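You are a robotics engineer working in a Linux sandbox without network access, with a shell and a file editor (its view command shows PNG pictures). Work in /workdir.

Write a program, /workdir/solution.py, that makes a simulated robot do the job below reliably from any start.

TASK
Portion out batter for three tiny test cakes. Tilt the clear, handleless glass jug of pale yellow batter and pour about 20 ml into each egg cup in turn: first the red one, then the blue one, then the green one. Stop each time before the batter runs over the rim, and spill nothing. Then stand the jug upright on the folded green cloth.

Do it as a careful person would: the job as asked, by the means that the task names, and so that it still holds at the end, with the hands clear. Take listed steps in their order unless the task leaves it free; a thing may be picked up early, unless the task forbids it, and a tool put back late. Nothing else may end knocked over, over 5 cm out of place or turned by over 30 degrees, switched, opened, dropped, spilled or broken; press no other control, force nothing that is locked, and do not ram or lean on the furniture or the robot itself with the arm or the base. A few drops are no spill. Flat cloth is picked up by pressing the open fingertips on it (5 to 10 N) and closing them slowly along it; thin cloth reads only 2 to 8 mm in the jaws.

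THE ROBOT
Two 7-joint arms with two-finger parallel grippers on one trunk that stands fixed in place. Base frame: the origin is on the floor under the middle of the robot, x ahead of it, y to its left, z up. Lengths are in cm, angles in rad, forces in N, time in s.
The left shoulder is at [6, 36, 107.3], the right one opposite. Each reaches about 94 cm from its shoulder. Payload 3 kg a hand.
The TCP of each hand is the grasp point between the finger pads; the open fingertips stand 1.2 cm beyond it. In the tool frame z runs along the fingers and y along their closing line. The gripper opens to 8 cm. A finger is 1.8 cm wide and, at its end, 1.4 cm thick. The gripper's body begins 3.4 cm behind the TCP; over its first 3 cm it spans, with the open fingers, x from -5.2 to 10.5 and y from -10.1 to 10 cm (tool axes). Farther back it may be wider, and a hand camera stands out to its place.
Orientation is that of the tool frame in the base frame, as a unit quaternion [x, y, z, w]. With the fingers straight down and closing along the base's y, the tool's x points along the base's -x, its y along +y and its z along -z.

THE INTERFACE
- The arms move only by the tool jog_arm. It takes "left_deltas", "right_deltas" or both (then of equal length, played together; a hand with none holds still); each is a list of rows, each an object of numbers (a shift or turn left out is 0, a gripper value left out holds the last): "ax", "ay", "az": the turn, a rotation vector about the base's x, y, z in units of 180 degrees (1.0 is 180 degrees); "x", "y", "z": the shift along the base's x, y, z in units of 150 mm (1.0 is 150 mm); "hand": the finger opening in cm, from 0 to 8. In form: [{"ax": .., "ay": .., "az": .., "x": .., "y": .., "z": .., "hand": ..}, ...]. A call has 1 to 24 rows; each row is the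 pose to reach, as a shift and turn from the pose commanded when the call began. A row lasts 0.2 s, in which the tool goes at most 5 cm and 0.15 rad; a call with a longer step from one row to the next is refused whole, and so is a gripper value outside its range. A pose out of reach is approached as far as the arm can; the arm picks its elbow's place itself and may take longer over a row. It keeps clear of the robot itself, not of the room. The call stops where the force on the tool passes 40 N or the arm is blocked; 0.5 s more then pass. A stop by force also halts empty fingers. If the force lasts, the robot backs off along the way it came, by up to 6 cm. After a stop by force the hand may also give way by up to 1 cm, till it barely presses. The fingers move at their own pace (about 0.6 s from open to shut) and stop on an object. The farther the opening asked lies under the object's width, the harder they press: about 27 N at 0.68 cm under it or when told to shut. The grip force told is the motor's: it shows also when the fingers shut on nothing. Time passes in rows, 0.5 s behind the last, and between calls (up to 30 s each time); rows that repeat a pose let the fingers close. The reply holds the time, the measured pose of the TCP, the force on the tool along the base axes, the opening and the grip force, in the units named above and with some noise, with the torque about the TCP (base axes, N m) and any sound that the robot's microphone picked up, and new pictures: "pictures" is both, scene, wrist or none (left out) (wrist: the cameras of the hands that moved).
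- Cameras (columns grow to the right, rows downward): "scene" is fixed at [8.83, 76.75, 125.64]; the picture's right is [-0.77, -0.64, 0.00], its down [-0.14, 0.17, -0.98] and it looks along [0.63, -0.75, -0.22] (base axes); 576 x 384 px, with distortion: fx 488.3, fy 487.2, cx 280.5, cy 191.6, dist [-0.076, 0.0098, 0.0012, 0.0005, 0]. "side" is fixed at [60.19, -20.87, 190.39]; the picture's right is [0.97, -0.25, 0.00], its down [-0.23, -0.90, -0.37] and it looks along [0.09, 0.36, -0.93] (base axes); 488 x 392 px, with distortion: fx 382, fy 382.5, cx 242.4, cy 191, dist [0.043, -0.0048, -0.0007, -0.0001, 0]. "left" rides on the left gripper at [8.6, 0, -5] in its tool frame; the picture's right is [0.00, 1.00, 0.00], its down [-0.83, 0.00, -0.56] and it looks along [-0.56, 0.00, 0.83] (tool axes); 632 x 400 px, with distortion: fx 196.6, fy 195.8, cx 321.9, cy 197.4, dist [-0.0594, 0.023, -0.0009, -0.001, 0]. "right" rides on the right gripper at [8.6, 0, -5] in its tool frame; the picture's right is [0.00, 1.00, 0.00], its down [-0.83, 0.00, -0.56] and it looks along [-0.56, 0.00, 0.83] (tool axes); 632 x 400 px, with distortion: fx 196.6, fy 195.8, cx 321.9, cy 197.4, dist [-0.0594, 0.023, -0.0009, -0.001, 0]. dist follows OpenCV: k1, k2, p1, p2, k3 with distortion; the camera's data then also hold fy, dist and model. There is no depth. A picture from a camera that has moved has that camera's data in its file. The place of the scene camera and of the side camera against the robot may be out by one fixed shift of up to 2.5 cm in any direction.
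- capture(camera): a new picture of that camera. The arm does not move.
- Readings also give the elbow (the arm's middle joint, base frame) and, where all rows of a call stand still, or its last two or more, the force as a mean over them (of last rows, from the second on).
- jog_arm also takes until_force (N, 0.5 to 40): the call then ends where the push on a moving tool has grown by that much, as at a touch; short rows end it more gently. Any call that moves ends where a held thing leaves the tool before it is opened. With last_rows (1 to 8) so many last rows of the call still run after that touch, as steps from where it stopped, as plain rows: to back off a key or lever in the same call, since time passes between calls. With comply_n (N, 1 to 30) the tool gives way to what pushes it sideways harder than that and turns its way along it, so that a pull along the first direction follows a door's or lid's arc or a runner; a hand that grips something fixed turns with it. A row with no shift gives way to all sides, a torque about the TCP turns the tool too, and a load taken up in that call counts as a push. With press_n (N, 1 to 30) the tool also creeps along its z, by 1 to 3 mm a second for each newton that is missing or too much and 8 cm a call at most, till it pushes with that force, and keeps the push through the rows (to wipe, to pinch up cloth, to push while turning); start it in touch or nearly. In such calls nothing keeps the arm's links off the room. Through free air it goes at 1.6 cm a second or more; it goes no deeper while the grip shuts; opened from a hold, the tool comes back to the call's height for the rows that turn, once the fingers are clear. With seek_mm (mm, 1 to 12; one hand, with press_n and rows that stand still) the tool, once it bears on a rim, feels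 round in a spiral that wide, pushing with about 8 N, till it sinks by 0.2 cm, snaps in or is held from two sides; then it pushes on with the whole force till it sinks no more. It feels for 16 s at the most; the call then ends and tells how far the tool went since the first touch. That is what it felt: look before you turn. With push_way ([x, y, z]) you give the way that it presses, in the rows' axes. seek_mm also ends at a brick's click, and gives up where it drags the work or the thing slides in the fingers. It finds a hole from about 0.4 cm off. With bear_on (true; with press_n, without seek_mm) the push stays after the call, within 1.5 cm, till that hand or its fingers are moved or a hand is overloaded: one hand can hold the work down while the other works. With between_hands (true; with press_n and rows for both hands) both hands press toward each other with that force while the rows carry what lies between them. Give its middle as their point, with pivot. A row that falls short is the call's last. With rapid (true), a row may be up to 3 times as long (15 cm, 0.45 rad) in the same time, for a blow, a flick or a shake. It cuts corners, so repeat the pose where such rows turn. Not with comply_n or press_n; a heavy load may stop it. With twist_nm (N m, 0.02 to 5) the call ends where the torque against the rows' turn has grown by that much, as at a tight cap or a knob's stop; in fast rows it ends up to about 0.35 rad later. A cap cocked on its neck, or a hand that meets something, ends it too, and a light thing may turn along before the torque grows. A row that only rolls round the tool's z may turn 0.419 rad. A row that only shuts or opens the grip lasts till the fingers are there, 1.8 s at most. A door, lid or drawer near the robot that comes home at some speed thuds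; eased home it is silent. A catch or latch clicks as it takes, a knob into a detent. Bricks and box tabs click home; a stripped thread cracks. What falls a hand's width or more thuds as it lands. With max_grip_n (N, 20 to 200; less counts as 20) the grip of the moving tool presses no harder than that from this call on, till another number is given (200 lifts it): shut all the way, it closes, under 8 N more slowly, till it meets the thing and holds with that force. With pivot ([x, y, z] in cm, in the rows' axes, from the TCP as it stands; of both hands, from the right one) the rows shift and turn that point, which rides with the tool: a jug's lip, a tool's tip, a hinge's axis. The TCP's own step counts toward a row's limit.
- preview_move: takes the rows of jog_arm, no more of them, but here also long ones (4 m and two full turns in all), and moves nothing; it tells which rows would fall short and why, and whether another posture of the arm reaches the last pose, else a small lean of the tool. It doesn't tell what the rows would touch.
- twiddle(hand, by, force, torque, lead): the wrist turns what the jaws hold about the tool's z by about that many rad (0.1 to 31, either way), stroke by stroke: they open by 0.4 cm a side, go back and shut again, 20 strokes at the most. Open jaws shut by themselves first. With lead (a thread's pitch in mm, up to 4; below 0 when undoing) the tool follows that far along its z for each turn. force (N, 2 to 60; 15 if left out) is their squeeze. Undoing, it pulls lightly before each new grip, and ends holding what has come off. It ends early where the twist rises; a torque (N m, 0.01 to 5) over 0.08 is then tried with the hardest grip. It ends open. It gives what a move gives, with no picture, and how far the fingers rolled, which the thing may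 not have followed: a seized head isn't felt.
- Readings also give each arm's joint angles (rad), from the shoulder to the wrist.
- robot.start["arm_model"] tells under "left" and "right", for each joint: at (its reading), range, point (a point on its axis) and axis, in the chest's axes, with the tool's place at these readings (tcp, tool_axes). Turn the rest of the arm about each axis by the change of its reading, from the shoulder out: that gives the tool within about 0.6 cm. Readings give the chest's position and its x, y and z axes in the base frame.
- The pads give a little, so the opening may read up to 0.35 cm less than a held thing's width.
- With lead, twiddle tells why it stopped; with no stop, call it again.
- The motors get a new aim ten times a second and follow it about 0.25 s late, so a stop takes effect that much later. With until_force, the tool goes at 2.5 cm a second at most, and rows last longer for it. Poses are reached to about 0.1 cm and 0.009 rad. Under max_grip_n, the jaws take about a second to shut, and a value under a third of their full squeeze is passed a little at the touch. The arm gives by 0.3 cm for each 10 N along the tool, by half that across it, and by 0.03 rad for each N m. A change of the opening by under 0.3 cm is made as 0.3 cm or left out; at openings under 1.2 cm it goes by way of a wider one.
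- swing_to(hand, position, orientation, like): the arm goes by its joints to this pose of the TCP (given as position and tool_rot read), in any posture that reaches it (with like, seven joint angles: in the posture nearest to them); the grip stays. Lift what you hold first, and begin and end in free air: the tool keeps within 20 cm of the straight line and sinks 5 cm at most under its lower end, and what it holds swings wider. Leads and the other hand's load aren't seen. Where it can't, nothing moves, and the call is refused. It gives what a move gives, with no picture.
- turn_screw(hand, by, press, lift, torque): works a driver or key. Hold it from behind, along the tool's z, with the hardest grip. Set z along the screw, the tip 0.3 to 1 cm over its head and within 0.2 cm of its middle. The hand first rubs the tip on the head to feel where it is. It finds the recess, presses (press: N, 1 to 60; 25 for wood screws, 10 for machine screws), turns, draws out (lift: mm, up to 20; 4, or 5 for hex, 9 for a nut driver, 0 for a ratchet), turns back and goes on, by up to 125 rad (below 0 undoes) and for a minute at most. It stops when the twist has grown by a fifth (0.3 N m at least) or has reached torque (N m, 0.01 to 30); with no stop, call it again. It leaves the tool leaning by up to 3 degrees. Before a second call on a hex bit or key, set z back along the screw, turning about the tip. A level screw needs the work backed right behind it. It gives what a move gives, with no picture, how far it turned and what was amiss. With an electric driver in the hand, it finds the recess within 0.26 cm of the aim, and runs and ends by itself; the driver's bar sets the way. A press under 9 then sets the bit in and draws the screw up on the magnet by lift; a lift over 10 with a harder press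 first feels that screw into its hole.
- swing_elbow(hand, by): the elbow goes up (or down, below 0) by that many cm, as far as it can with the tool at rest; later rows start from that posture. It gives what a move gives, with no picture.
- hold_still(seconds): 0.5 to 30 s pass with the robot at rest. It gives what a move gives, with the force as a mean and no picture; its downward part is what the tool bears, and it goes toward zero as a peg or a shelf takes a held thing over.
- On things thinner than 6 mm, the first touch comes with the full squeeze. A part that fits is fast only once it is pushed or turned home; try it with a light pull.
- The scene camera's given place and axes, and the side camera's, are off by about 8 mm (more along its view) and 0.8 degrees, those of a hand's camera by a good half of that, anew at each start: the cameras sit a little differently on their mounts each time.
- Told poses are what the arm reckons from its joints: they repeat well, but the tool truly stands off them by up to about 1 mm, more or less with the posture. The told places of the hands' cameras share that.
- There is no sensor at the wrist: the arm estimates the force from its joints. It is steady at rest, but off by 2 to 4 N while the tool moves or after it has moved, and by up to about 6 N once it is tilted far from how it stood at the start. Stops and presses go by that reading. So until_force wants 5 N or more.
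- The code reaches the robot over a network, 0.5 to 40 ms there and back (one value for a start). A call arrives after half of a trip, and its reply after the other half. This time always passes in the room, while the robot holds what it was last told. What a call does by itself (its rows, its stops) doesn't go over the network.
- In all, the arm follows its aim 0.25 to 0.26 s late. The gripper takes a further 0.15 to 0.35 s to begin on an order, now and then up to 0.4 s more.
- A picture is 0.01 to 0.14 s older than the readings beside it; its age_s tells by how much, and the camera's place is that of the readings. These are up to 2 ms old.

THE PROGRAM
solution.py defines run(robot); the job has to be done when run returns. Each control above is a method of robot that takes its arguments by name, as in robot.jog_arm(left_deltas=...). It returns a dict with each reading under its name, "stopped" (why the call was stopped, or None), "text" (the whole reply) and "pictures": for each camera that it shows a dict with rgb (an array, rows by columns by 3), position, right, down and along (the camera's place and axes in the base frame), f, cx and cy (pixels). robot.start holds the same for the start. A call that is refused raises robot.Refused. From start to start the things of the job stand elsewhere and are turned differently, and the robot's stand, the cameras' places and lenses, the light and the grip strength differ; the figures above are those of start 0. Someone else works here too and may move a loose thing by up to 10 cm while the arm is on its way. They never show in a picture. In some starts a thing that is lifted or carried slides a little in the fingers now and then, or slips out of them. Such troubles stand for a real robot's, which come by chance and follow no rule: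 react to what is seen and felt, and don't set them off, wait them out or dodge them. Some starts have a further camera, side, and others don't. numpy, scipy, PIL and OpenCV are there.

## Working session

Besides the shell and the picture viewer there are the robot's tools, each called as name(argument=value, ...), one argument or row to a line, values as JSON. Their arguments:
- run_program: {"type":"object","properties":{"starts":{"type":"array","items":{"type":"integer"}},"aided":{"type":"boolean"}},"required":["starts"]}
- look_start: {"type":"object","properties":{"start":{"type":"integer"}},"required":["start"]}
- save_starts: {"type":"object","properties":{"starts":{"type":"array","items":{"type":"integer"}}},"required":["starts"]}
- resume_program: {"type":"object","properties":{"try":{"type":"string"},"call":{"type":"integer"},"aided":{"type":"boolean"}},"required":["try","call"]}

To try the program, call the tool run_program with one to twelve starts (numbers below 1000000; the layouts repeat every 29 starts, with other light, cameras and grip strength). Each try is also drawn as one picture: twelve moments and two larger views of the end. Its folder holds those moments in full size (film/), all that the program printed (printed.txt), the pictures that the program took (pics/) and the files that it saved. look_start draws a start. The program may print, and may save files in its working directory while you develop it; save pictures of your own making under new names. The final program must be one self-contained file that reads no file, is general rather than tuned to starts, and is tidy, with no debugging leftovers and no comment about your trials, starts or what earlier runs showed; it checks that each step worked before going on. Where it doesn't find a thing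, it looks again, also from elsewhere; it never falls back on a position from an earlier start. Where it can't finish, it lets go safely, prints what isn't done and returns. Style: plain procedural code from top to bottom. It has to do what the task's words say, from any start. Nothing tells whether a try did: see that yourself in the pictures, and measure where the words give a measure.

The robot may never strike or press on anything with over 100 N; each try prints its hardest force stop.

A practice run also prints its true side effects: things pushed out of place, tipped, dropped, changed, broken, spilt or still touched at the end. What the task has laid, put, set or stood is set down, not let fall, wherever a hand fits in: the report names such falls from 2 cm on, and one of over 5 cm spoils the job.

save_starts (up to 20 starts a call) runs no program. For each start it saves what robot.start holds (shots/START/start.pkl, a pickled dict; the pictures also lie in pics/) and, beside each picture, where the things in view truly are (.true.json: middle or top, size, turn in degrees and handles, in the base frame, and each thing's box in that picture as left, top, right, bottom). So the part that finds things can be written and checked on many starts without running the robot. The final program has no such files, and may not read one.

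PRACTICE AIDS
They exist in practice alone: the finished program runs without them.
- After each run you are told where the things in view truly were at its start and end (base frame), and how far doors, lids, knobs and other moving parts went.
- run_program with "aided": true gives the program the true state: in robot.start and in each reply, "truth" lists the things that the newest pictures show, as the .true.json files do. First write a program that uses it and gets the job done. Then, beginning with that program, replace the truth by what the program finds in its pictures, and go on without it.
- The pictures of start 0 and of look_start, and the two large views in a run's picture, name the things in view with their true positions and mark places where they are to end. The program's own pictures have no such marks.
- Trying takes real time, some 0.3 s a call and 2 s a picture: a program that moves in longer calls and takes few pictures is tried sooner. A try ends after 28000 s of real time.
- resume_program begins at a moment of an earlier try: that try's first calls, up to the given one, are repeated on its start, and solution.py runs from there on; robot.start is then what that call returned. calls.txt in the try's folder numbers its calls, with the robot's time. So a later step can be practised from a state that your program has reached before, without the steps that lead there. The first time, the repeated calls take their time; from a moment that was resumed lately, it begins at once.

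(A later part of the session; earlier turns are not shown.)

```bash
cd /workdir && ls -la . src runs && cat src/a_head.py src/b_arm.py src/c_plan.py
```

```text
.:
total 100
drwxr-xr-x  7 agent agent 4096 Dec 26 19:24 .
drwxr-xr-x 22 root  root  4096 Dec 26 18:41 ..
-rw-r--r--  1 agent agent 2726 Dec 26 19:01 base.py
-rw-r--r--  1 agent agent  976 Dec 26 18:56 camlib.py
-rw-r--r--  1 agent agent 1118 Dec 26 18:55 e1.py
-rw-r--r--  1 agent agent  742 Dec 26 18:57 e2.py
-rw-r--r--  1 agent agent 1690 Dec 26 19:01 e3.py
-rw-r--r--  1 agent agent 1678 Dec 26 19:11 e4.py
-rw-r--r--  1 agent agent 1865 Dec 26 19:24 e5.py
-rw-r--r--  1 agent agent  744 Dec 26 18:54 k1.py
-rw-r--r--  1 agent agent 1447 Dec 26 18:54 kin.py
-rw-r--r--  1 agent agent  589 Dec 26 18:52 lay.py
-rw-r--r--  1 agent agent  875 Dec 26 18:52 mont.py
-rw-r--r--  1 agent agent  578 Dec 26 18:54 mont2.py
-rw-r--r--  1 agent agent  756 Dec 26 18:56 mt.py
-rw-r--r--  1 agent agent 1266 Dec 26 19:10 ov.py
drwxr-xr-x  2 agent agent 4096 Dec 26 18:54 pics
drwxr-xr-x  7 agent agent 4096 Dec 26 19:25 runs
drwxr-xr-x 42 agent agent 4096 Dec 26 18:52 shots
-rw-r--r--  1 agent agent 7014 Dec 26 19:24 solution.py
drwxr-xr-x  2 agent agent 4096 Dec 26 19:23 src
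drwxr-xr-x  3 agent agent 4096 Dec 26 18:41 start0
-rw-r--r--  1 agent agent 1012 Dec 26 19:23 study.py
-rw-r--r--  1 agent agent  608 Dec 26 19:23 truthlib.py

runs:
total 28
drwxr-xr-x 7 agent agent 4096 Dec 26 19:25 .
drwxr-xr-x 7 agent agent 4096 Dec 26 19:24 ..
drwxr-xr-x 4 agent agent 4096 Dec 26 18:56 003_start0
drwxr-xr-x 4 agent agent 4096 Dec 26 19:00 004_start0
drwxr-xr-x 4 agent agent 4096 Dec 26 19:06 005_start0
drwxr-xr-x 4 agent agent 4096 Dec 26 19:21 006_start0
drwxr-xr-x 4 agent agent 4096 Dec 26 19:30 007_start0

src:
total 28
drwxr-xr-x 2 agent agent 4096 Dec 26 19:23 .
drwxr-xr-x 7 agent agent 4096 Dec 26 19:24 ..
-rw-r--r-- 1 agent agent 1473 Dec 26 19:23 a_head.py
-rw-r--r-- 1 agent agent 5887 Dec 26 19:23 b_arm.py
-rw-r--r-- 1 agent agent 4407 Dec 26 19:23 c_plan.py
"""Pour 20 ml of batter into each of three egg cups and stand the jug on the cloth.

The right hand takes the jug from the side and tips it forward over each cup, while
the left hand's camera watches the level rise. Where the right arm cannot get at the
jug or the cloth, the left arm carries the jug for that stretch.
Lengths are in cm, angles in degrees, volumes in ml.
"""
import time

import cv2
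import numpy as np
from scipy.optimize import least_squares
from scipy.spatial.transform import Rotation

TOP = 91.0                                  # height of the worktop
UP = np.array([0.0, 0.0, 1.0])
CUPS = ("red", "blue", "green")
PORTION = 20.0

CUP_HEIGHT, CUP_RADIUS, CUP_FOOT = 4.3, 2.27, 1.85
JUG_HEIGHT, JUG_RADIUS = 12.0, 4.05
CLOTH_HEIGHT, CLOTH_RADIUS = 1.7, 8.5

GRIP_HEIGHT = 5.9                           # the tapered jug fits the jaws only low down
GRIP_DEPTH = 0.45                           # its axis lies this far beyond the TCP at the palm
STAND_OFF = 5.5                             # from here back the fingers clear its rim
CARRY_TILT = 35.0                           # well short of the tilt at which batter runs
LIP_PAST = 0.8                              # the stream clings and falls this far behind the lip
CAMERA = np.array([8.6, 0.0, -5.0])         # hand camera in the tool frame
CAMERA_DIP = 34.0                           # it looks this far below the fingers' line


class GiveUp(Exception):
    """The job cannot be carried on."""


# ---------------------------------------------------------------- arm geometry

def way(heading):
    """Level unit vector."""
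    return np.array([np.cos(np.radians(heading)), np.sin(np.radians(heading)), 0.0])


def bearing(vector):
    return np.degrees(np.arctan2(vector[1], vector[0]))


def turn(rotvec):
    return cv2.Rodrigues(np.asarray(rotvec, float))[0]


def turn_between(start, end):
    return Rotation.from_matrix(end @ start.T).as_rotvec()


def tool_axes(heading, pitch):
    """Tool orientation with the camera on top and the fingers pitched down from level."""
    ahead, sin, cos = way(heading), np.sin(np.radians(pitch)), np.cos(np.radians(pitch))
    x, z = ahead * sin + UP * cos, ahead * cos - UP * sin
    return np.column_stack([x, np.cross(z, x), z])


def arm_model(start, hand):
    told = start["arm_model"][hand]
    chest, axes = np.array(start["chest position"]), np.array(start["chest axes"])
    spins = np.array(told["axis"]) @ axes
    return {"hand": hand, "side": 1 if hand == "right" else -1,
            "at": np.array(told["at"]), "range": np.array(told["range"]).T,
            "points": np.array(told["point"]) @ axes + chest,
            "spins": spins / np.linalg.norm(spins, axis=1, keepdims=True),
            "tcp": np.array(told["tcp"]) @ axes + chest,
            "axes": (np.array(told["tool_axes"]) @ axes).T}


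def forward(arm, joints):
    """TCP, tool axes, and each joint's point and axis."""
    rot, shift, points, spins = np.eye(3), np.zeros(3), [], []
    for point, spin, angle in zip(arm["points"], arm["spins"], joints - arm["at"]):
        points.append(rot @ point + shift)
        spins.append(rot @ spin)
        step = turn(spins[-1] * angle)
        rot, shift = step @ rot, step @ (shift - points[-1]) + points[-1]
    return rot @ arm["tcp"] + shift, rot @ arm["axes"], np.array(points), np.array(spins)


def outward(arm, place):
    """Heading from the shoulder to a place."""
    return bearing(place - arm["points"][0])


def posture(arm, pose, bend):
    """Joint angles for a pose, or None. bend is +1 with the wrist on the arm's outer side
    and -1 with it on the inner side; a hand that holds the jug cannot change between them."""
    place, axes = pose[0], tool_axes(pose[1], pose[2])
    roll = np.interp(pose[2], [0, 70], [2.1, 0.8])
    joints = np.array([np.radians(outward(arm, place)) * arm["side"], 0.5, 0.0, 1.7,
                       bend * roll, 0.9, bend * (2.7 - roll)])
    low, high = arm["range"] + [[0.1], [-0.1]]
    low[3] = 0.65                           # keeps the elbow from locking straight
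    for _ in range(30):
        tcp, tool, points, spins = forward(arm, joints)
        error = np.r_[(place - tcp) / 30, turn_between(tool, axes)]
        if np.abs(error).max() < 2e-3:
            return joints if abs(joints[2]) < 0.6 else None
        jacobian = np.vstack([np.cross(spins, tcp - points).T / 30, spins.T])
        jacobian[:, 2] *= 0.6
        step = jacobian.T @ np.linalg.solve(jacobian @ jacobian.T + 0.002 * np.eye(6), error)
        step[2] *= 0.6
        joints = np.clip(joints + step * min(1, 0.5 / np.abs(step).max()), low, high)
    return None


HAND_BALLS = np.array(
    [[0, y, z, 2.8] for y in (-7.7, -3.8, 0, 3.8, 7.7) for z in (-5.6, -8)]
    + [[0, y, z, 1.2] for y in (-4.8, 4.8) for z in (0.2, -2)]
    + [[-3.2, 0, -5.5, 2.0], [-3.2, 0, -7.5, 2.0], [8.6, 0, -5.5, 2.3], [0, 6.5, -13, 3.0]]
    + [[0, 0, z, 4.6] for z in (-13, -17.5, -22)])


def arm_balls(arm, joints):
    """Hand, wrist and forearm as rows of x, y, z, radius."""
    tcp, tool, points, spins = forward(arm, joints)
    wrist, elbow = points[4], points[3]
    back = spins[4] * np.sign(spins[4] @ (elbow - wrist))
    links = [[*(wrist + back * along + spins[5] * aside), radius] for along, aside, radius in
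             ((0, 0, 5.2), (0, 7.5, 4.5), (7, 8, 3.5), (14, 6, 4), (22, 1, 6), (30, 0, 6))]
    return np.vstack([np.c_[tcp + HAND_BALLS[:, :3] @ tool.T, HAND_BALLS[:, 3]],
                      links, [*elbow, 7]])


def jug_balls(pose):
    """The held jug as rows of x, y, z, radius."""
    angles = np.radians(np.arange(0, 360, 30))
    local = [[x - GRIP_HEIGHT, radius * np.sin(a), GRIP_DEPTH + radius * np.cos(a)]
             for x, radius in ((0.6, 3.2), (2.5, 3.3), (4.5, 3.4), (7, 3.5), (11.4, 3.6))
             for a in angles]
    return np.c_[pose[0] + local @ tool_axes(pose[1], pose[2]).T, np.full(len(local), 0.6)]


def gap_to_things(balls, things, skip=()):
    """Least distance from the balls to the things on the worktop, taken as upright drums."""
    least = 99.0
    for name, place in things.items():
        if name not in skip:
            radius, height = {"jug": (JUG_RADIUS + 0.2, JUG_HEIGHT),
                              "cloth": (CLOTH_RADIUS, CLOTH_HEIGHT)
                              }.get(name, (CUP_RADIUS, CUP_HEIGHT))
            aside = np.linalg.norm(balls[:, :2] - place[:2], axis=1) - radius
            above = balls[:, 2] - place[2] - height
            gaps = np.hypot(np.maximum(aside, 0), np.maximum(above, 0)) - balls[:, 3]
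            least = min(least, gaps.min())
    return least


def gap_to_room(balls, things):
    """Least distance to the kitchen's clutter, which may stand anywhere behind the job's
    things or beside them to the left; negative if the wrist would touch the worktop."""
    places = np.array(list(things.values()))
    behind = places[:, 0].max() + 10 - balls[:, 0]
    beside = np.maximum(places[:, 1].max() + 12 - balls[:, 1], places[:, 0].min() + 8 - balls[:, 0])
    if (balls[:, 2] - balls[:, 3]).min() < TOP + 0.5:
        return -1.0
    return (np.minimum(behind, beside) - balls[:, 3]).min()


def gap_between(balls, others):
    distances = np.linalg.norm(balls[:, None, :3] - others[None, :, :3], axis=2)
    return (distances - balls[:, None, 3] - others[None, :, 3]).min()


# ---------------------------------------------------------------- choosing poses
# A pose is (place of the TCP, heading, pitch).

def grip_pose(foot, heading, back=GRIP_DEPTH, rise=0.0):
    """The level hand at a jug that stands at foot."""
    return foot - way(heading) * back + UP * (GRIP_HEIGHT + rise), heading, 0.0


def grip_choices(arm, foot, things, bends=(1, -1)):
    """Ways to take or leave the jug at foot, best first, as (score, heading, bend)."""
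    choices = []
    around = {**things, "spot": foot}
    for bend in bends:
        for slant in range(26, 80, 5):
            heading = outward(arm, foot) + arm["side"] * bend * slant
            gap = 4.0
            for back in (GRIP_DEPTH - 0.6, STAND_OFF):
                joints = posture(arm, grip_pose(foot, heading, back), bend)
                if joints is None or abs(joints[4]) > 2.65:
                    gap = -1.0
                    break
                balls = arm_balls(arm, joints)
                under = ("cloth",) if foot[2] > TOP + 0.5 else ()
                gap = min(gap, gap_to_things(balls, things, ("jug", *under)),
                          gap_to_room(balls, around))
            if gap > 0.6:
                choices.append((gap - 0.02 * abs(slant - 40), heading, bend))
    return sorted(choices, reverse=True)


def pour_pose(cup, heading, tilt, lip, rise=0.0):
    """The hand with the jug's lip over the cup, as low as the jug's foot allows."""
    height = max(JUG_HEIGHT * np.cos(np.radians(tilt)) + 0.9, CUP_HEIGHT + 1.8) + rise
    lip_at = cup + way(heading) * LIP_PAST + UP * height
    return lip_at - tool_axes(heading, tilt) @ lip, heading, tilt


def camera_pose(place, heading, pitch):
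    """The hand with its camera at a place."""
    return place - tool_axes(heading, pitch) @ CAMERA, heading, pitch


def watch_choices(arm, cup, things):
    """Poses from which the left camera looks into a cup, as (cost, pose, side, balls),
    where side is the camera's bearing from the cup."""
    choices = []
    for side in range(60, 151, 15):
        for distance in (13, 16, 19, 22, 26):
            for aside in (0, 25):
                place = cup + way(side) * distance + UP * (CUP_HEIGHT + distance)
                pose = camera_pose(place, side - 180 + aside, 24.0)
                if outward(arm, pose[0]) - pose[1] < 15:
                    continue
                joints = posture(arm, pose, 1)
                if joints is not None:
                    balls = arm_balls(arm, joints)
                    if (gap_to_things(balls, things, ("jug",)) > 2.5
                            and gap_to_room(balls, things) > 0):
                        choices.append((distance + aside / 25, pose, side, balls))
    return choices


def plan_pour(arms, name, things, bend):
    """Heading and extra height of the jug and the watching pose for one cup, or None."""
    arm, cup = arms["right"], things[name]
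    lip = np.array([JUG_HEIGHT - GRIP_HEIGHT, 0, GRIP_DEPTH + JUG_RADIUS])
    watches = watch_choices(arms["left"], cup, things)
    best = None
    for rise in (0.0, 1.5, 3.0, 4.5):
        for slant in (range(45, 101, 8) if bend > 0 else range(-70, 11, 8)):
            heading = outward(arm, cup) + slant
            poses = [pour_pose(cup, heading, tilt, lip, rise) for tilt in (CARRY_TILT, 50, 66)]
            gap = min(gap_to_things(jug_balls(pose), things, ("jug", name)) for pose in poses)
            postures = [posture(arm, pose, bend) for pose in poses] if gap > 0.9 else [None]
            if any(joints is None for joints in postures):
                continue
            balls = np.vstack([arm_balls(arm, joints) for joints in postures])
            if gap_to_room(balls, things) < 0:
                continue
            balls = np.vstack([balls, jug_balls(poses[1])])
            for cost, pose, side, watcher in watches:
                facing = side - heading             # 0 from the front, 90 from the jug's side
                room = gap_between(balls, watcher)
                cost += (0.15 * max(0, facing - 75) + 0.1 * max(0, 50 - facing)
                         + 3 * max(0, 2.5 - gap) + max(0, 6 - room) + 6 * rise)
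                if facing < 115 and room > 3.5 and (best is None or cost < best["cost"]):
                    best = {"cost": cost, "heading": heading, "rise": rise, "watch": pose}
        if best:
            return best
    return None
```

```bash
cd /workdir && cat camlib.py truthlib.py base.py mt.py study.py; nproc; free -g
```

```text
import json,cv2,numpy as np
def load(f):
    c=json.load(open(f[:-4]+'.json')); c={k:(np.array(v) if isinstance(v,list) else v) for k,v in c.items()}
    c['rgb']=cv2.imread(f)[...,::-1].copy(); return c
def project(c,P):
    d=np.asarray(P,float)-c['position']; z=d@c['along']; x=d@c['right']/z; y=d@c['down']/z
    k1,k2,p1,p2,k3=c['dist']; r2=x*x+y*y; s=1+r2*(k1+r2*(k2+r2*k3))
    return np.stack([c['cx']+c['f']*(x*s+2*p1*x*y+p2*(r2+2*x*x)),c['cy']+c['fy']*(y*s+p1*(r2+2*y*y)+2*p2*x*y)],-1)
def rays(c,uv):
    K=np.array([[c['f'],0,c['cx']],[0,c['fy'],c['cy']],[0,0,1]])
    n=cv2.undistortPointsIter(np.asarray(uv,float).reshape(-1,1,2),K,np.asarray(c['dist'],float),None,None,(3,30,1e-7)).reshape(-1,2)
    return n[:,:1]*c['right']+n[:,1:]*c['down']+c['along']
def onplane(c,uv,z):
    d=rays(c,uv); return c['position']+d*((z-c['position'][2])/d[:,2:])
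def circle(x,y,z,r,n=90):
    a=np.linspace(0,2*np.pi,n); return np.stack([x+r*np.cos(a),y+r*np.sin(a),z+0*a],1)
import json,glob,pickle,numpy as np
def truth(s):
    T={}
    for f in glob.glob(f'shots/{s}/pics/*.true.json'):
        for t in json.load(open(f))['things']:
            T[(t['name'],tuple(t['centre']))]=t
    cups=[np.array([*t['centre'][:2],91.]) for k,t in T.items() if k[0]=='egg cup']
    th=dict(zip(('red','blue','green'),cups))
    for k,t in T.items():
        if k[0].startswith('jug'): th['jug']=np.array([*t['centre'][:2],91.])
        if k[0].startswith('folded'): th['cloth']=np.array([*t['centre'][:2],91.])
    return th
def start(s): return pickle.load(open(f'shots/{s}/start.pkl','rb'))
import json,time
def pose(r,h): return np.array(r[h+'_position'],float),Rot.from_quat(r[h+'_tool_rot']).as_matrix()
def rows_to(p0,R0,p1,R1,step=3.0,turn=0.1,hand=None):
    v=Rot.from_matrix(R1@R0.T).as_rotvec(); d=p1-p0
    n=int(max(1,np.ceil(np.linalg.norm(d)/step),np.ceil(np.linalg.norm(v)/turn)))
    return n,d,v
class S: pass
def go(robot,h,p,R,step=3.0,turn=0.1,hand=None,**kw):
    p0,R0=S.cmd[h]; p=np.array(p,float)
    n,d,v=rows_to(p0,R0,p,R,step,turn)
    k0=0
    while k0<n:
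        k1=min(n,k0+24); rows=[]
        for k in range(k0+1,k1+1):
            f=(k-k0)/n; row=dict(zip(['x','y','z','ax','ay','az'],[float(x) for x in np.r_[d*f/15,v*f/np.pi]]))
            if hand is not None: row['hand']=hand
            rows.append(row)
        r=robot.jog_arm(**{h+'_deltas':rows},**kw); k0=k1
        if r['stopped']: print('STOP',r['stopped']); break
    S.cmd[h]=(p,R); S.r=r
    pp,RR=pose(r,h)
    print('go',h,np.round(p,2),'err',np.round(pp-p,2),round(Rot.from_matrix(RR@R.T).magnitude(),4),'q',r[h+'_joint angles'],'F',r[h+'_wrist_force'],'w',r[h+'_width'],'t',r['clock'])
    return r
def swing(robot,h,p,R,like=None):
    kw={} if like is None else dict(like=[float(x) for x in like])
    r=robot.swing_to(hand=h,position=[float(x) for x in p],orientation=[float(x) for x in Rot.from_matrix(R).as_quat()],**kw)
    S.cmd[h]=(np.array(p,float),R); S.r=r
    print('swing',r['text'])
    return r
def init(robot):
    S.cmd={h:pose(robot.start,h) for h in ('left','right')}; S.r=robot.start
def campose(c,R): return np.array(c,float)-R@np.array([8.6,0,-5])
rad=np.radians
def grip(robot,h,w,n=5,**kw):
    r=robot.jog_arm(**{h+'_deltas':[dict(hand=w)]*n},**kw); S.r=r
    print('grip',w,'->',r[h+'_width'],r[h+'_grip_force'],r[h+'_wrist_force'],r['stopped']); return r
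def tj(robot,cam='side'):
    r=robot.capture(camera=cam)
    j=[t for t in r['truth'] if t['name'].startswith('jug')]
    print('   truth',j); return j[0] if j else None
def path(robot,h,poses,hand=None,**kw):
    for i in range(0,len(poses),24):
        p0,R0=S.cmd[h]; rows=[]
        for p,R in poses[i:i+24]:
            v=Rot.from_matrix(R@R0.T).as_rotvec()
            row=dict(zip(['x','y','z','ax','ay','az'],[float(x) for x in np.r_[(p-p0)/15,v/np.pi]]))
            if hand is not None: row['hand']=hand
            rows.append(row)
        r=robot.jog_arm(**{h+'_deltas':rows},**kw); S.cmd[h]=(p,R); S.r=r
        if r['stopped']: print('STOP',r['stopped']); break
    return r
def pitch_of(r,h): return np.degrees(np.arcsin(-pose(r,h)[1][2,2]))
def aim(cam,target):
    d=np.array(target,float)-cam; yaw=np.arctan2(d[1],d[0]); el=np.arctan2(-d[2],np.hypot(d[0],d[1]))
    R=tool(yaw,el-rad(34)); return campose(cam,R),R
import sys,cv2,numpy as np
# mt.py cols scale [crop=x0,y0,x1,y1] files
cols=int(sys.argv[1]); sc=float(sys.argv[2]); fs=sys.argv[3:]; crop=None
if fs[0].startswith('crop='): crop=[int(a) for a in fs[0][5:].split(',')]; fs=fs[1:]
t=[]
for f in fs:
    im=cv2.imread(f)
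    if crop: im=im[crop[1]:crop[3],crop[0]:crop[2]]
    im=cv2.resize(im,None,fx=sc,fy=sc,interpolation=cv2.INTER_CUBIC if sc>=1 else cv2.INTER_AREA)
    cv2.putText(im,f.split('/')[-1][:-4],(2,14),0,0.5,(0,255,255),1); t.append(im)
H=max(i.shape[0] for i in t);W=max(i.shape[1] for i in t)
t=[cv2.copyMakeBorder(i,0,H-i.shape[0],0,W-i.shape[1],0) for i in t]
while len(t)%cols: t.append(t[0]*0)
cv2.imwrite('pics/m.png',np.vstack([np.hstack(t[i:i+cols]) for i in range(0,len(t),cols)]))
exec(''.join(open(f'src/{n}.py').read() for n in ('a_head','b_arm','c_plan')))
from truthlib import *
for s in range(29):
    st=start(s); th=truth(s); arms={h:arm_model(st,h) for h in ('left','right')}
    t0=time.time()
    f=lambda c:' '.join(f'{b:+d}:{h:.0f}({g:.1f})' for b in (1,-1) for g,h,bb in [x for x in c if x[2]==b][:1])
    print(s,'R grip',f(grip_choices(arms['right'],th['jug'],th)),'| L grip',f(grip_choices(arms['left'],th['jug'],th)),'| R cloth',f(grip_choices(arms['right'],th['cloth']+UP*1.7,th)),'| L cloth',f(grip_choices(arms['left'],th['cloth']+UP*1.7,th)))
    for b in (1,-1):
        o=[]
        for n in CUPS:
            p=plan_pour(arms,n,th,b)
            if p:
                cam=p['watch'][0]+tool_axes(*p['watch'][1:])@CAMERA-th[n]
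                o.append(f"{n} c{p['cost']:.0f} h{p['heading']:.0f} r{p['rise']} d{np.hypot(*cam[:2]):.0f} f{bearing(cam)-p['heading']:.0f}")
            else: o.append(n+' NONE')
        print('    ',b,' | '.join(o),f'{time.time()-t0:.1f}s')
2
               total        used        free      shared  buff/cache   available
Mem:               3           0           3           0           0           3
Swap:              0           0           0
```

```bash
cd /workdir && cat e5.py e4.py; cat runs/007_start0/printed.txt | cut -c1-260 | head -70; ls runs/007_start0/ runs/007_start0/film; cat shots/0/pics/000_scene.true.json | head -80
```

```text
def run(robot):
    init(robot); st=robot.start
    go(robot,'left',S.cmd['left'][0]+[-5,28,8],S.cmd['left'][1])
    h='right'; m=model(st,h)
    jug=np.array([72.5,17.4,91.0]); cup=np.array([68.1,-2.8,91.0])
    yaw=rad(-7); R=tool(yaw,0); u=R[:,2]; n=np.array([-u[1],u[0],0]); p=jug-u*9+[0,0,20]
    q,ok=ik(m,p,R,[0.9,0.5,-0.1,1.8,-2.2,1.1,-0.4]); print(q,ok)
    swing(robot,h,p,R,q)
    def jt(r): return [t for t in r['truth'] if t['name'].startswith('jug')][0]
    robot.capture(camera='side')
    for al,hh in [(8,6),(12,6),(16,6),(12,5.2)]:
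        R=tool(yaw,rad(al))
        go(robot,h,jug-u*7+[0,0,hh+4],R)
        go(robot,h,jug-u*7+[0,0,hh],R)
        r=go(robot,h,jug-u*1.6+[0,0,hh],R,step=1)
        r=go(robot,h,jug-u*0.3+[0,0,hh],R,step=0.2)
        j=jt(r); print('RES alpha',al,'z0',(np.array(j['centre'])-pose(r,h)[0])@u,j)
        r=grip(robot,h,0); p0=S.cmd[h][0]
        r=go(robot,h,p0+[0,0,5],R,step=1); print('RES lifted',jt(r),pitch_of(r,h),r[h+'_width'])
        r=go(robot,h,p0+[0,0,5],tool(yaw,rad(al+42)),turn=0.06); print('RES tilted',jt(r),pitch_of(r,h))
        robot.capture(camera=h)
        r=robot.hold_still(seconds=4); print('RES held',jt(r),pitch_of(r,h))
        r=go(robot,h,p0+[0,0,5],R,turn=0.06); print('RES back',jt(r),pitch_of(r,h))
        r=go(robot,h,p0+[0,0,0],R,step=1)
        grip(robot,h,8)
        r=go(robot,h,p0-u*6,R,step=1); j=jt(r); print('RES left',j)
        jug=np.array(j['centre']); jug[2]=91
    go(robot,h,S.cmd[h][0]+[0,0,8],R)
    R=tool(yaw,rad(12))
    for back,side in [(3,7),(5,7),(7,7),(10,6),(12,3),(14,0),(6,0),(9,0)]:
        p=cup+u*back-n*side+[0,0,12]
        go(robot,h,p,R)
        r=go(robot,h,p-[0,0,7.3],R,step=0.4,until_force=6)
        print('RES touch',back,side,pose(r,h)[0][2]-91,r[h+'_wrist_force'],r['stopped'])
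        S.cmd[h]=(pose(r,h)[0],R)
        go(robot,h,p,R)
def beige(pic,cup):
    a=np.linspace(0,2*np.pi,40); P=cup+np.c_[1.9*np.cos(a),1.9*np.sin(a),4.3+0*a]
    uv=project(pic,P); m=np.zeros(pic['rgb'].shape[:2],np.uint8); cv2.fillConvexPoly(m,np.round(uv).astype(np.int32),1)
    c=pic['rgb'][m>0].astype(float)
    return np.mean((c[:,1]>c[:,2]+12)&(c[:,0]>c[:,1])&(c[:,1]>0.65*c[:,0])&(c[:,1]>70))
def run(robot):
    init(robot); st=robot.start
    h='right'; cup=np.array([68.1,-2.8,91.0]); yaw=0; u=np.array([1,0,0.])
    S.cmd[h]=(S.cmd[h][0],tool(0,rad(46)))
    LIP=np.array([6,0,4.5])
    def at(th,z=None,off=-1.0):
        z=12*np.cos(rad(th))+1.0 if z is None else z
        R=tool(yaw,rad(th)); return cup-u*off+[0,0,z]-R@LIP,R
    p,R=aim(cup+[0,15,19],cup+[0,0,4]); R=tool(rad(-80),rad(25)); p=campose(cup+[0,15,19],R)
    go(robot,'left',p,R)
    go(robot,h,*at(50),step=1,turn=0.03)
    t=50; f=0
    while t<60:
        if f<0.03 or t<0: t+=0.4
        if f<0.03: r=path(robot,h,[at(t)])
        else: time.sleep(0.4)
        r=robot.capture(camera='left'); f=beige(r['pictures']['left'],cup)
        if f>0.01: robot.capture(camera='scene')
        print(t,round(pitch_of(S.r,h),2),r.get('clock'),f)
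        if f>0.40 or r.get('clock',0)>80: break
        S.n=getattr(S,'n',0)+(f>=0.03)
        if S.n>25: break
    path(robot,h,[at(t-4),at(t-6)])
    for k in range(6):
        robot.capture(camera='left'); time.sleep(0.7)
    go(robot,h,*at(35,off=8),step=1,turn=0.05); robot.capture(camera='left'); robot.capture(camera='right')
    go(robot,h,*at(35,z=20,off=8),step=1,turn=0.05)
    go(robot,h,*at(0,z=22,off=8),step=1,turn=0.05) if 0 else None
    robot.hold_still(seconds=5); robot.capture(camera='left')
go left [ 46.02  48.33 132.25] err [-0.05  0.03 -0.03] 0.002 q [-0.038, -0.387, -0.195, 1.817, -0.072, 1.703, -0.232] F [2.2, -2.0, -0.8] w 8.0 t 2.6
[ 0.96944731  0.59230566 -0.0341385   1.52444224 -1.83676818  1.13272095
 -0.96058638] True
swing clock: 5.8
left_position: [45.98, 48.32, 132.21]
left_tool_rot: [0.001, 1.0, 0.0, 0.001]
left_wrist_force: [0.2, -0.5, 0.3]
left_wrist_torque: [0.01, -0.08, 0.03]
left_width: 8.0
left_grip_force: 0.1
left_joint angles: [-0.037, -0.387, -0.194, 1.817, -0.073, 1.703, -0.229]
left_elbow: [1.5, 37.4, 139.6]
right_position: [63.57, 18.45, 111.04]
right_tool_rot: [0.706, -0.043, 0.706, 0.043]
right_wrist_force: [2.4, -2.8, 2.1]
right_wrist_torque: [0.09, -0.02, 0.53]
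right_width: 8.0
right_grip_force: 0.1
right_joint angles: [0.958, 0.592, -0.021, 1.524, -1.84, 1.138, -0.965]
right_elbow: [20.2, -16.08, 128.89]
chest position: [-0.01, -0.0, 107.3]
chest axes: [[1.0, 0.0001, 0.0001], [-0.0001, 1.0, 0.0001], [-0.0001, -0.0001, 1.0]]
go right [ 65.55  18.25 101.  ] err [-0.    0.04 -0.06] 0.0047 q [0.909, 0.742, -0.003, 1.461, -1.787, 1.056, -0.92] F [3.6, -2.1, 1.6] w 8.0 t 7.3
go right [65.55 18.25 97.  ] err [-0.    0.02 -0.01] 0.0043 q [0.916, 0.808, -0.012, 1.443, -1.808, 1.065, -0.862] F [1.9, -2.5, 0.8] w 8.0 t 8.3
go right [70.91 17.59 97.  ] err [-0.03  0.01  0.01] 0.0043 q [0.853, 0.908, -0.028, 1.272, -1.808, 0.984, -0.927] F [3.9, -0.2, 2.2] w 8.0 t 10.0
go right [72.2  17.44 97.  ] err [-0.01  0.02 -0.02] 0.0047 q [0.838, 0.937, -0.03, 1.222, -1.805, 0.965, -0.944] F [1.8, -2.2, 2.5] w 8.0 t 12.1
RES alpha 8 z0 0.7242068626101701 {'name': 'jug of waffle batter', 'centre': [72.9, 17.3, 97.0], 'size': [8.4, 8.0, 12.0], 'yaw': -79.0, 'tilt': 0, 'foot_top_z': [91.0, 103.0]}
grip 0 -> 7.5 27.0 [3.0, -0.2, 2.9] None
go right [ 72.2   17.44 102.  ] err [ 0.03 -0.06 -0.03] 0.003 q [0.833, 0.853, -0.028, 1.251, -1.777, 0.946, -1.009] F [4.0, 0.4, -4.0] w 7.5 t 15.6
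RES lifted {'name': 'jug of waffle batter', 'centre': [73.0, 17.3, 101.9], 'size': [8.4, 8.0, 12.0], 'yaw': -79.0, 'tilt': 0, 'foot_top_z': [95.9, 107.9]} 7.881998468951768 7.5
go right [ 72.2   17.44 102.  ] err [-0.03 -0.06 -0.08] 0.0038 q [0.562, 0.908, 0.353, 1.018, -1.002, 0.969, -1.813] F [1.9, 1.2, -3.1] w 7.5 t 18.7
RES tilted {'name': 'jug of waffle batter', 'centre': [72.7, 17.3, 101.4], 'size': [8.4, 8.0, 12.0], 'yaw': -83.0, 'tilt': 42, 'foot_top_z': [93.5, 109.2]} 50.05306162387543
RES held {'name': 'jug of waffle batter', 'centre': [72.7, 17.3, 101.4], 'size': [8.4, 8.0, 12.0], 'yaw': -83.0, 'tilt': 42, 'foot_top_z': [93.5, 109.3]} 50.05306162387543
go right [ 72.2   17.44 102.  ] err [0.03 0.01 0.03] 0.0022 q [0.85, 0.855, -0.056, 1.246, -1.756, 0.934, -1.014] F [3.4, -1.7, -4.4] w 7.5 t 26.4
RES back {'name': 'jug of waffle batter', 'centre': [73.0, 17.4, 102.0], 'size': [8.4, 8.0, 12.0], 'yaw': -79.0, 'tilt': 0, 'foot_top_z': [95.9, 108.0]} 7.958523820477584
go right [72.2  17.44 97.  ] err [ 0.04 -0.04  0.07] 0.0022 q [0.86, 0.934, -0.07, 1.225, -1.782, 0.942, -0.944] F [3.3, -0.9, -0.4] w 7.5 t 28.0
grip 8 -> 8.0 0.0 [2.8, -0.8, 1.5] None
go right [66.25 18.17 97.  ] err [-0.01  0.   -0.02] 0.0022 q [0.942, 0.817, -0.065, 1.428, -1.787, 1.026, -0.866] F [4.7, -1.4, 2.0] w 8.0 t 31.6
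RES left {'name': 'jug of waffle batter', 'centre': [73.0, 17.3, 97.0], 'size': [8.4, 8.0, 12.0], 'yaw': -79.0, 'tilt': 0, 'foot_top_z': [91.0, 103.0]}
go right [ 66.05  18.15 101.  ] err [ 0.01  0.05 -0.06] 0.0014 q [0.913, 0.733, -0.037, 1.447, -1.705, 0.976, -0.976] F [3.6, 0.1, 1.6] w 8.0 t 32.6
go right [66.05 18.15 97.  ] err [ 0.06 -0.04  0.05] 0.0037 q [0.92, 0.798, -0.045, 1.431, -1.733, 0.983, -0.915] F [4.7, -1.3, 2.1] w 8.0 t 33.5
go right [71.41 17.49 97.  ] err [-0.    0.01 -0.01] 0.0014 q [0.853, 0.904, -0.056, 1.255, -1.721, 0.908, -0.986] F [3.9, 1.1, 1.7] w 8.0 t 35.4
go right [72.7  17.34 97.  ] err [-0.05 -0.08 -0.05] 0.0014 q [0.838, 0.932, -0.058, 1.208, -1.716, 0.892, -1.005] F [0.9, 0.1, 1.2] w 8.0 t 37.4
RES alpha 12 z0 0.9502310046635538 {'name': 'jug of waffle batter', 'centre': [73.6, 17.2, 97.0], 'size': [8.4, 8.0, 12.0], 'yaw': -78.0, 'tilt': 0, 'foot_top_z': [91.0, 103.0]}
grip 0 -> 7.47 27.8 [3.6, -0.3, 1.4] None
go right [ 72.7   17.34 102.  ] err [ 0.04 -0.03 -0.03] 0.0015 q [0.831, 0.855, -0.049, 1.223, -1.677, 0.887, -1.082] F [2.1, 1.1, -4.5] w 7.47 t 40.8
RES lifted {'name': 'jug of waffle batter', 'centre': [73.7, 17.2, 102.0], 'size': [8.4, 8.0, 12.0], 'yaw': -79.0, 'tilt': 0, 'foot_top_z': [96.0, 108.0]} 12.039603912058526 7.47
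go right [ 72.7   17.34 102.  ] err [0.06 0.   0.02] 0.0031 q [0.576, 0.956, 0.349, 0.911, -0.904, 1.023, -1.913] F [1.7, 1.3, -3.7] w 7.47 t 44.0
RES tilted {'name': 'jug of waffle batter', 'centre': [73.4, 17.3, 101.4], 'size': [8.4, 8.0, 12.0], 'yaw': -83.0, 'tilt': 42, 'foot_top_z': [93.5, 109.3]} 54.03221107938476
RES held {'name': 'jug of waffle batter', 'centre': [73.4, 17.3, 101.4], 'size': [8.4, 8.0, 12.0], 'yaw': -83.0, 'tilt': 42, 'foot_top_z': [93.5, 109.3]} 53.92126101201226
go right [ 72.7   17.34 102.  ] err [ 0.01  0.   -0.03] 0.003 q [0.82, 0.853, -0.033, 1.227, -1.688, 0.888, -1.08] F [4.7, -1.0, -2.6] w 7.47 t 51.7
RES back {'name': 'jug of waffle batter', 'centre': [73.6, 17.2, 102.0], 'size': [8.4, 8.0, 12.0], 'yaw': -78.0, 'tilt': 0, 'foot_top_z': [96.0, 108.0]} 12.0405094990055
go right [72.7  17.34 97.  ] err [-0.01  0.01  0.  ] 0.003 q [0.833, 0.932, -0.051, 1.206, -1.719, 0.892, -1.009] F [3.3, -2.8, -1.2] w 7.47 t 53.2
grip 8 -> 8.0 0.0 [2.4, -2.0, 1.9] None
go right [66.75 18.07 97.  ] err [-0.03  0.02  0.04] 0.003 q [0.913, 0.808, -0.049, 1.412, -1.731, 0.969, -0.922] F [2.8, -0.6, 1.8] w 8.0 t 57.1
RES left {'name': 'jug of waffle batter', 'centre': [73.6, 17.3, 97.0], 'size': [8.4, 8.0, 12.0], 'yaw': -78.0, 'tilt': 0, 'foot_top_z': [91.0, 103.0]}
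go right [ 66.65  18.15 101.  ] err [-0.01  0.02 -0.07] 0.005 q [0.883, 0.735, -0.017, 1.421, -1.642, 0.932, -1.044] F [3.3, -0.4, 1.3] w 8.0 t 58.0
go right [66.65 18.15 97.  ] err [ 0.05 -0.    0.06] 0.008 q [0.892, 0.798, -0.03, 1.407, -1.674, 0.934, -0.979] F [3.7, 0.2, 2.0] w 8.0 t 58.9
go right [72.01 17.49 97.  ] err [-0.02 -0.04  0.02] 0.0017 q [0.824, 0.908, -0.033, 1.225, -1.646, 0.866, -1.065] F [3.0, -0.9, 0.9] w 8.0 t 60.7
go right [73.3  17.34 97.  ] err [-0.07 -0.01  0.  ] 0.0017 q [0.808, 0.939, -0.033, 1.173, -1.639, 0.852, -1.089] F [0.9, 0.6, 2.0] w 8.0 t 62.6
RES alpha 16 z0 1.0778673968988768 {'name': 'jug of waffle batter', 'centre': [74.3, 17.2, 97.0], 'size': [8.4, 8.0, 12.0], 'yaw': -79.0, 'tilt': 0, 'foot_top_z': [91.0, 103.0]}
grip 0 -> 7.47 27.1 [1.6, -0.8, 2.9] None
go right [ 73.3   17.34 102.  ] err [ 0.03 -0.04 -0.06] 0.0017 q [0.801, 0.866, -0.023, 1.19, -1.599, 0.852, -1.166] F [2.0, -2.5, -3.2] w 7.47 t 66.1
RES lifted {'name': 'jug of waffle batter', 'centre': [74.4, 17.2, 101.9], 'size': [8.4, 8.0, 12.0], 'yaw': -79.0, 'tilt': 0, 'foot_top_z': [95.9, 108.0]} 15.966994214578168 7.47
go right [ 73.3   17.34 102.  ] err [ 0.06 -0.05 -0.06] 0.0045 q [0.581, 1.035, 0.379, 0.763, -0.843, 1.103, -2.009] F [0.8, 0.0, -3.9] w 7.47 t 69.2
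RES tilted {'name': 'jug of waffle batter', 'centre': [74.2, 17.2, 101.2], 'size': [8.4, 8.0, 12.0], 'yaw': -83.0, 'tilt': 42, 'foot_top_z': [93.3, 109.1]} 57.877453011742894
RES held {'name': 'jug of waffle batter', 'centre': [74.2, 17.2, 101.2], 'size': [8.4, 8.0, 12.0], 'yaw': -83.0, 'tilt': 42, 'foot_top_z': [93.4, 109.1]} 57.76946973120059
go right [ 73.3   17.34 102.  ] err [-0.    0.02  0.06] 0.0033 q [0.819, 0.866, -0.051, 1.187, -1.573, 0.841, -1.175] F [3.2, 1.0, -3.4] w 7.47 t 77.0
RES back {'name': 'jug of waffle batter', 'centre': [74.4, 17.2, 102.1], 'size': [8.4, 8.0, 12.0], 'yaw': -79.0, 'tilt': 0, 'foot_top_z': [96.0, 108.1]} 16.115875197693754
go right [73.3  17.34 97.  ] err [0.02 0.04 0.  ] 0.0033 q [0.829, 0.944, -0.07, 1.166, -1.607, 0.838, -1.098] F [3.1, 0.2, -1.9] w 7.47 t 78.5
runs/007_start0/:
calls.txt
film
film.png
pics
printed.txt
solution.py

runs/007_start0/film:
00_0s.png
01_12s.png
02_26s.png
03_44s.png
04_57s.png
05_69s.png
06_82s.png
07_94s.png
08_108s.png
09_128s.png
10_147s.png
11_158s.png
{"time_s": 0.0, "things": [{"name": "jug of waffle batter", "centre": [72.5, 17.4, 97.0], "size": [8.4, 8.0, 12.0], "yaw": -79.0, "tilt": 0, "foot_top_z": [91.0, 103.0], "box": [197, 207, 243, 281]}, {"name": "egg cup", "centre": [68.1, -2.8, 93.1], "size": [4.5, 4.6, 4.3], "yaw": 109.0, "tilt": 0, "foot_top_z": [91.0, 95.3], "box": [296, 231, 318, 256]}, {"name": "egg cup", "centre": [83.4, -10.3, 93.1], "size": [4.5, 4.6, 4.3], "yaw": -121.0, "tilt": 0, "foot_top_z": [91.0, 95.3], "box": [266, 212, 285, 234]}, {"name": "egg cup", "centre": [64.7, -21.2, 93.1], "size": [4.5, 4.6, 4.3], "yaw": -42.0, "tilt": 0, "foot_top_z": [91.0, 95.3], "box": [357, 217, 377, 240]}, {"name": "folded cleaning cloth", "centre": [79.2, 38.9, 91.8], "size": [12.9, 13.4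, 1.6], "yaw": 153.0, "tilt": 0, "foot_top_z": [90.9, 92.7], "box": [55, 276, 142, 322]}, {"name": "hob power key", "centre": [64.4, -48.0, 91.6], "handles": [[64.4, -48.0, 91.8]], "moves": "slides", "axis": [0.0, 0.0, -1.0], "now": -0.0, "shut_open": [0.0, 0.2]}, {"name": "hob minus key", "centre": [64.4, -52.0, 91.6], "handles": [[64.4, -52.0, 91.8]], "moves": "slides", "axis": [0.0, 0.0, -1.0], "now": -0.0, "shut_open": [0.0, 0.2]}]}
```

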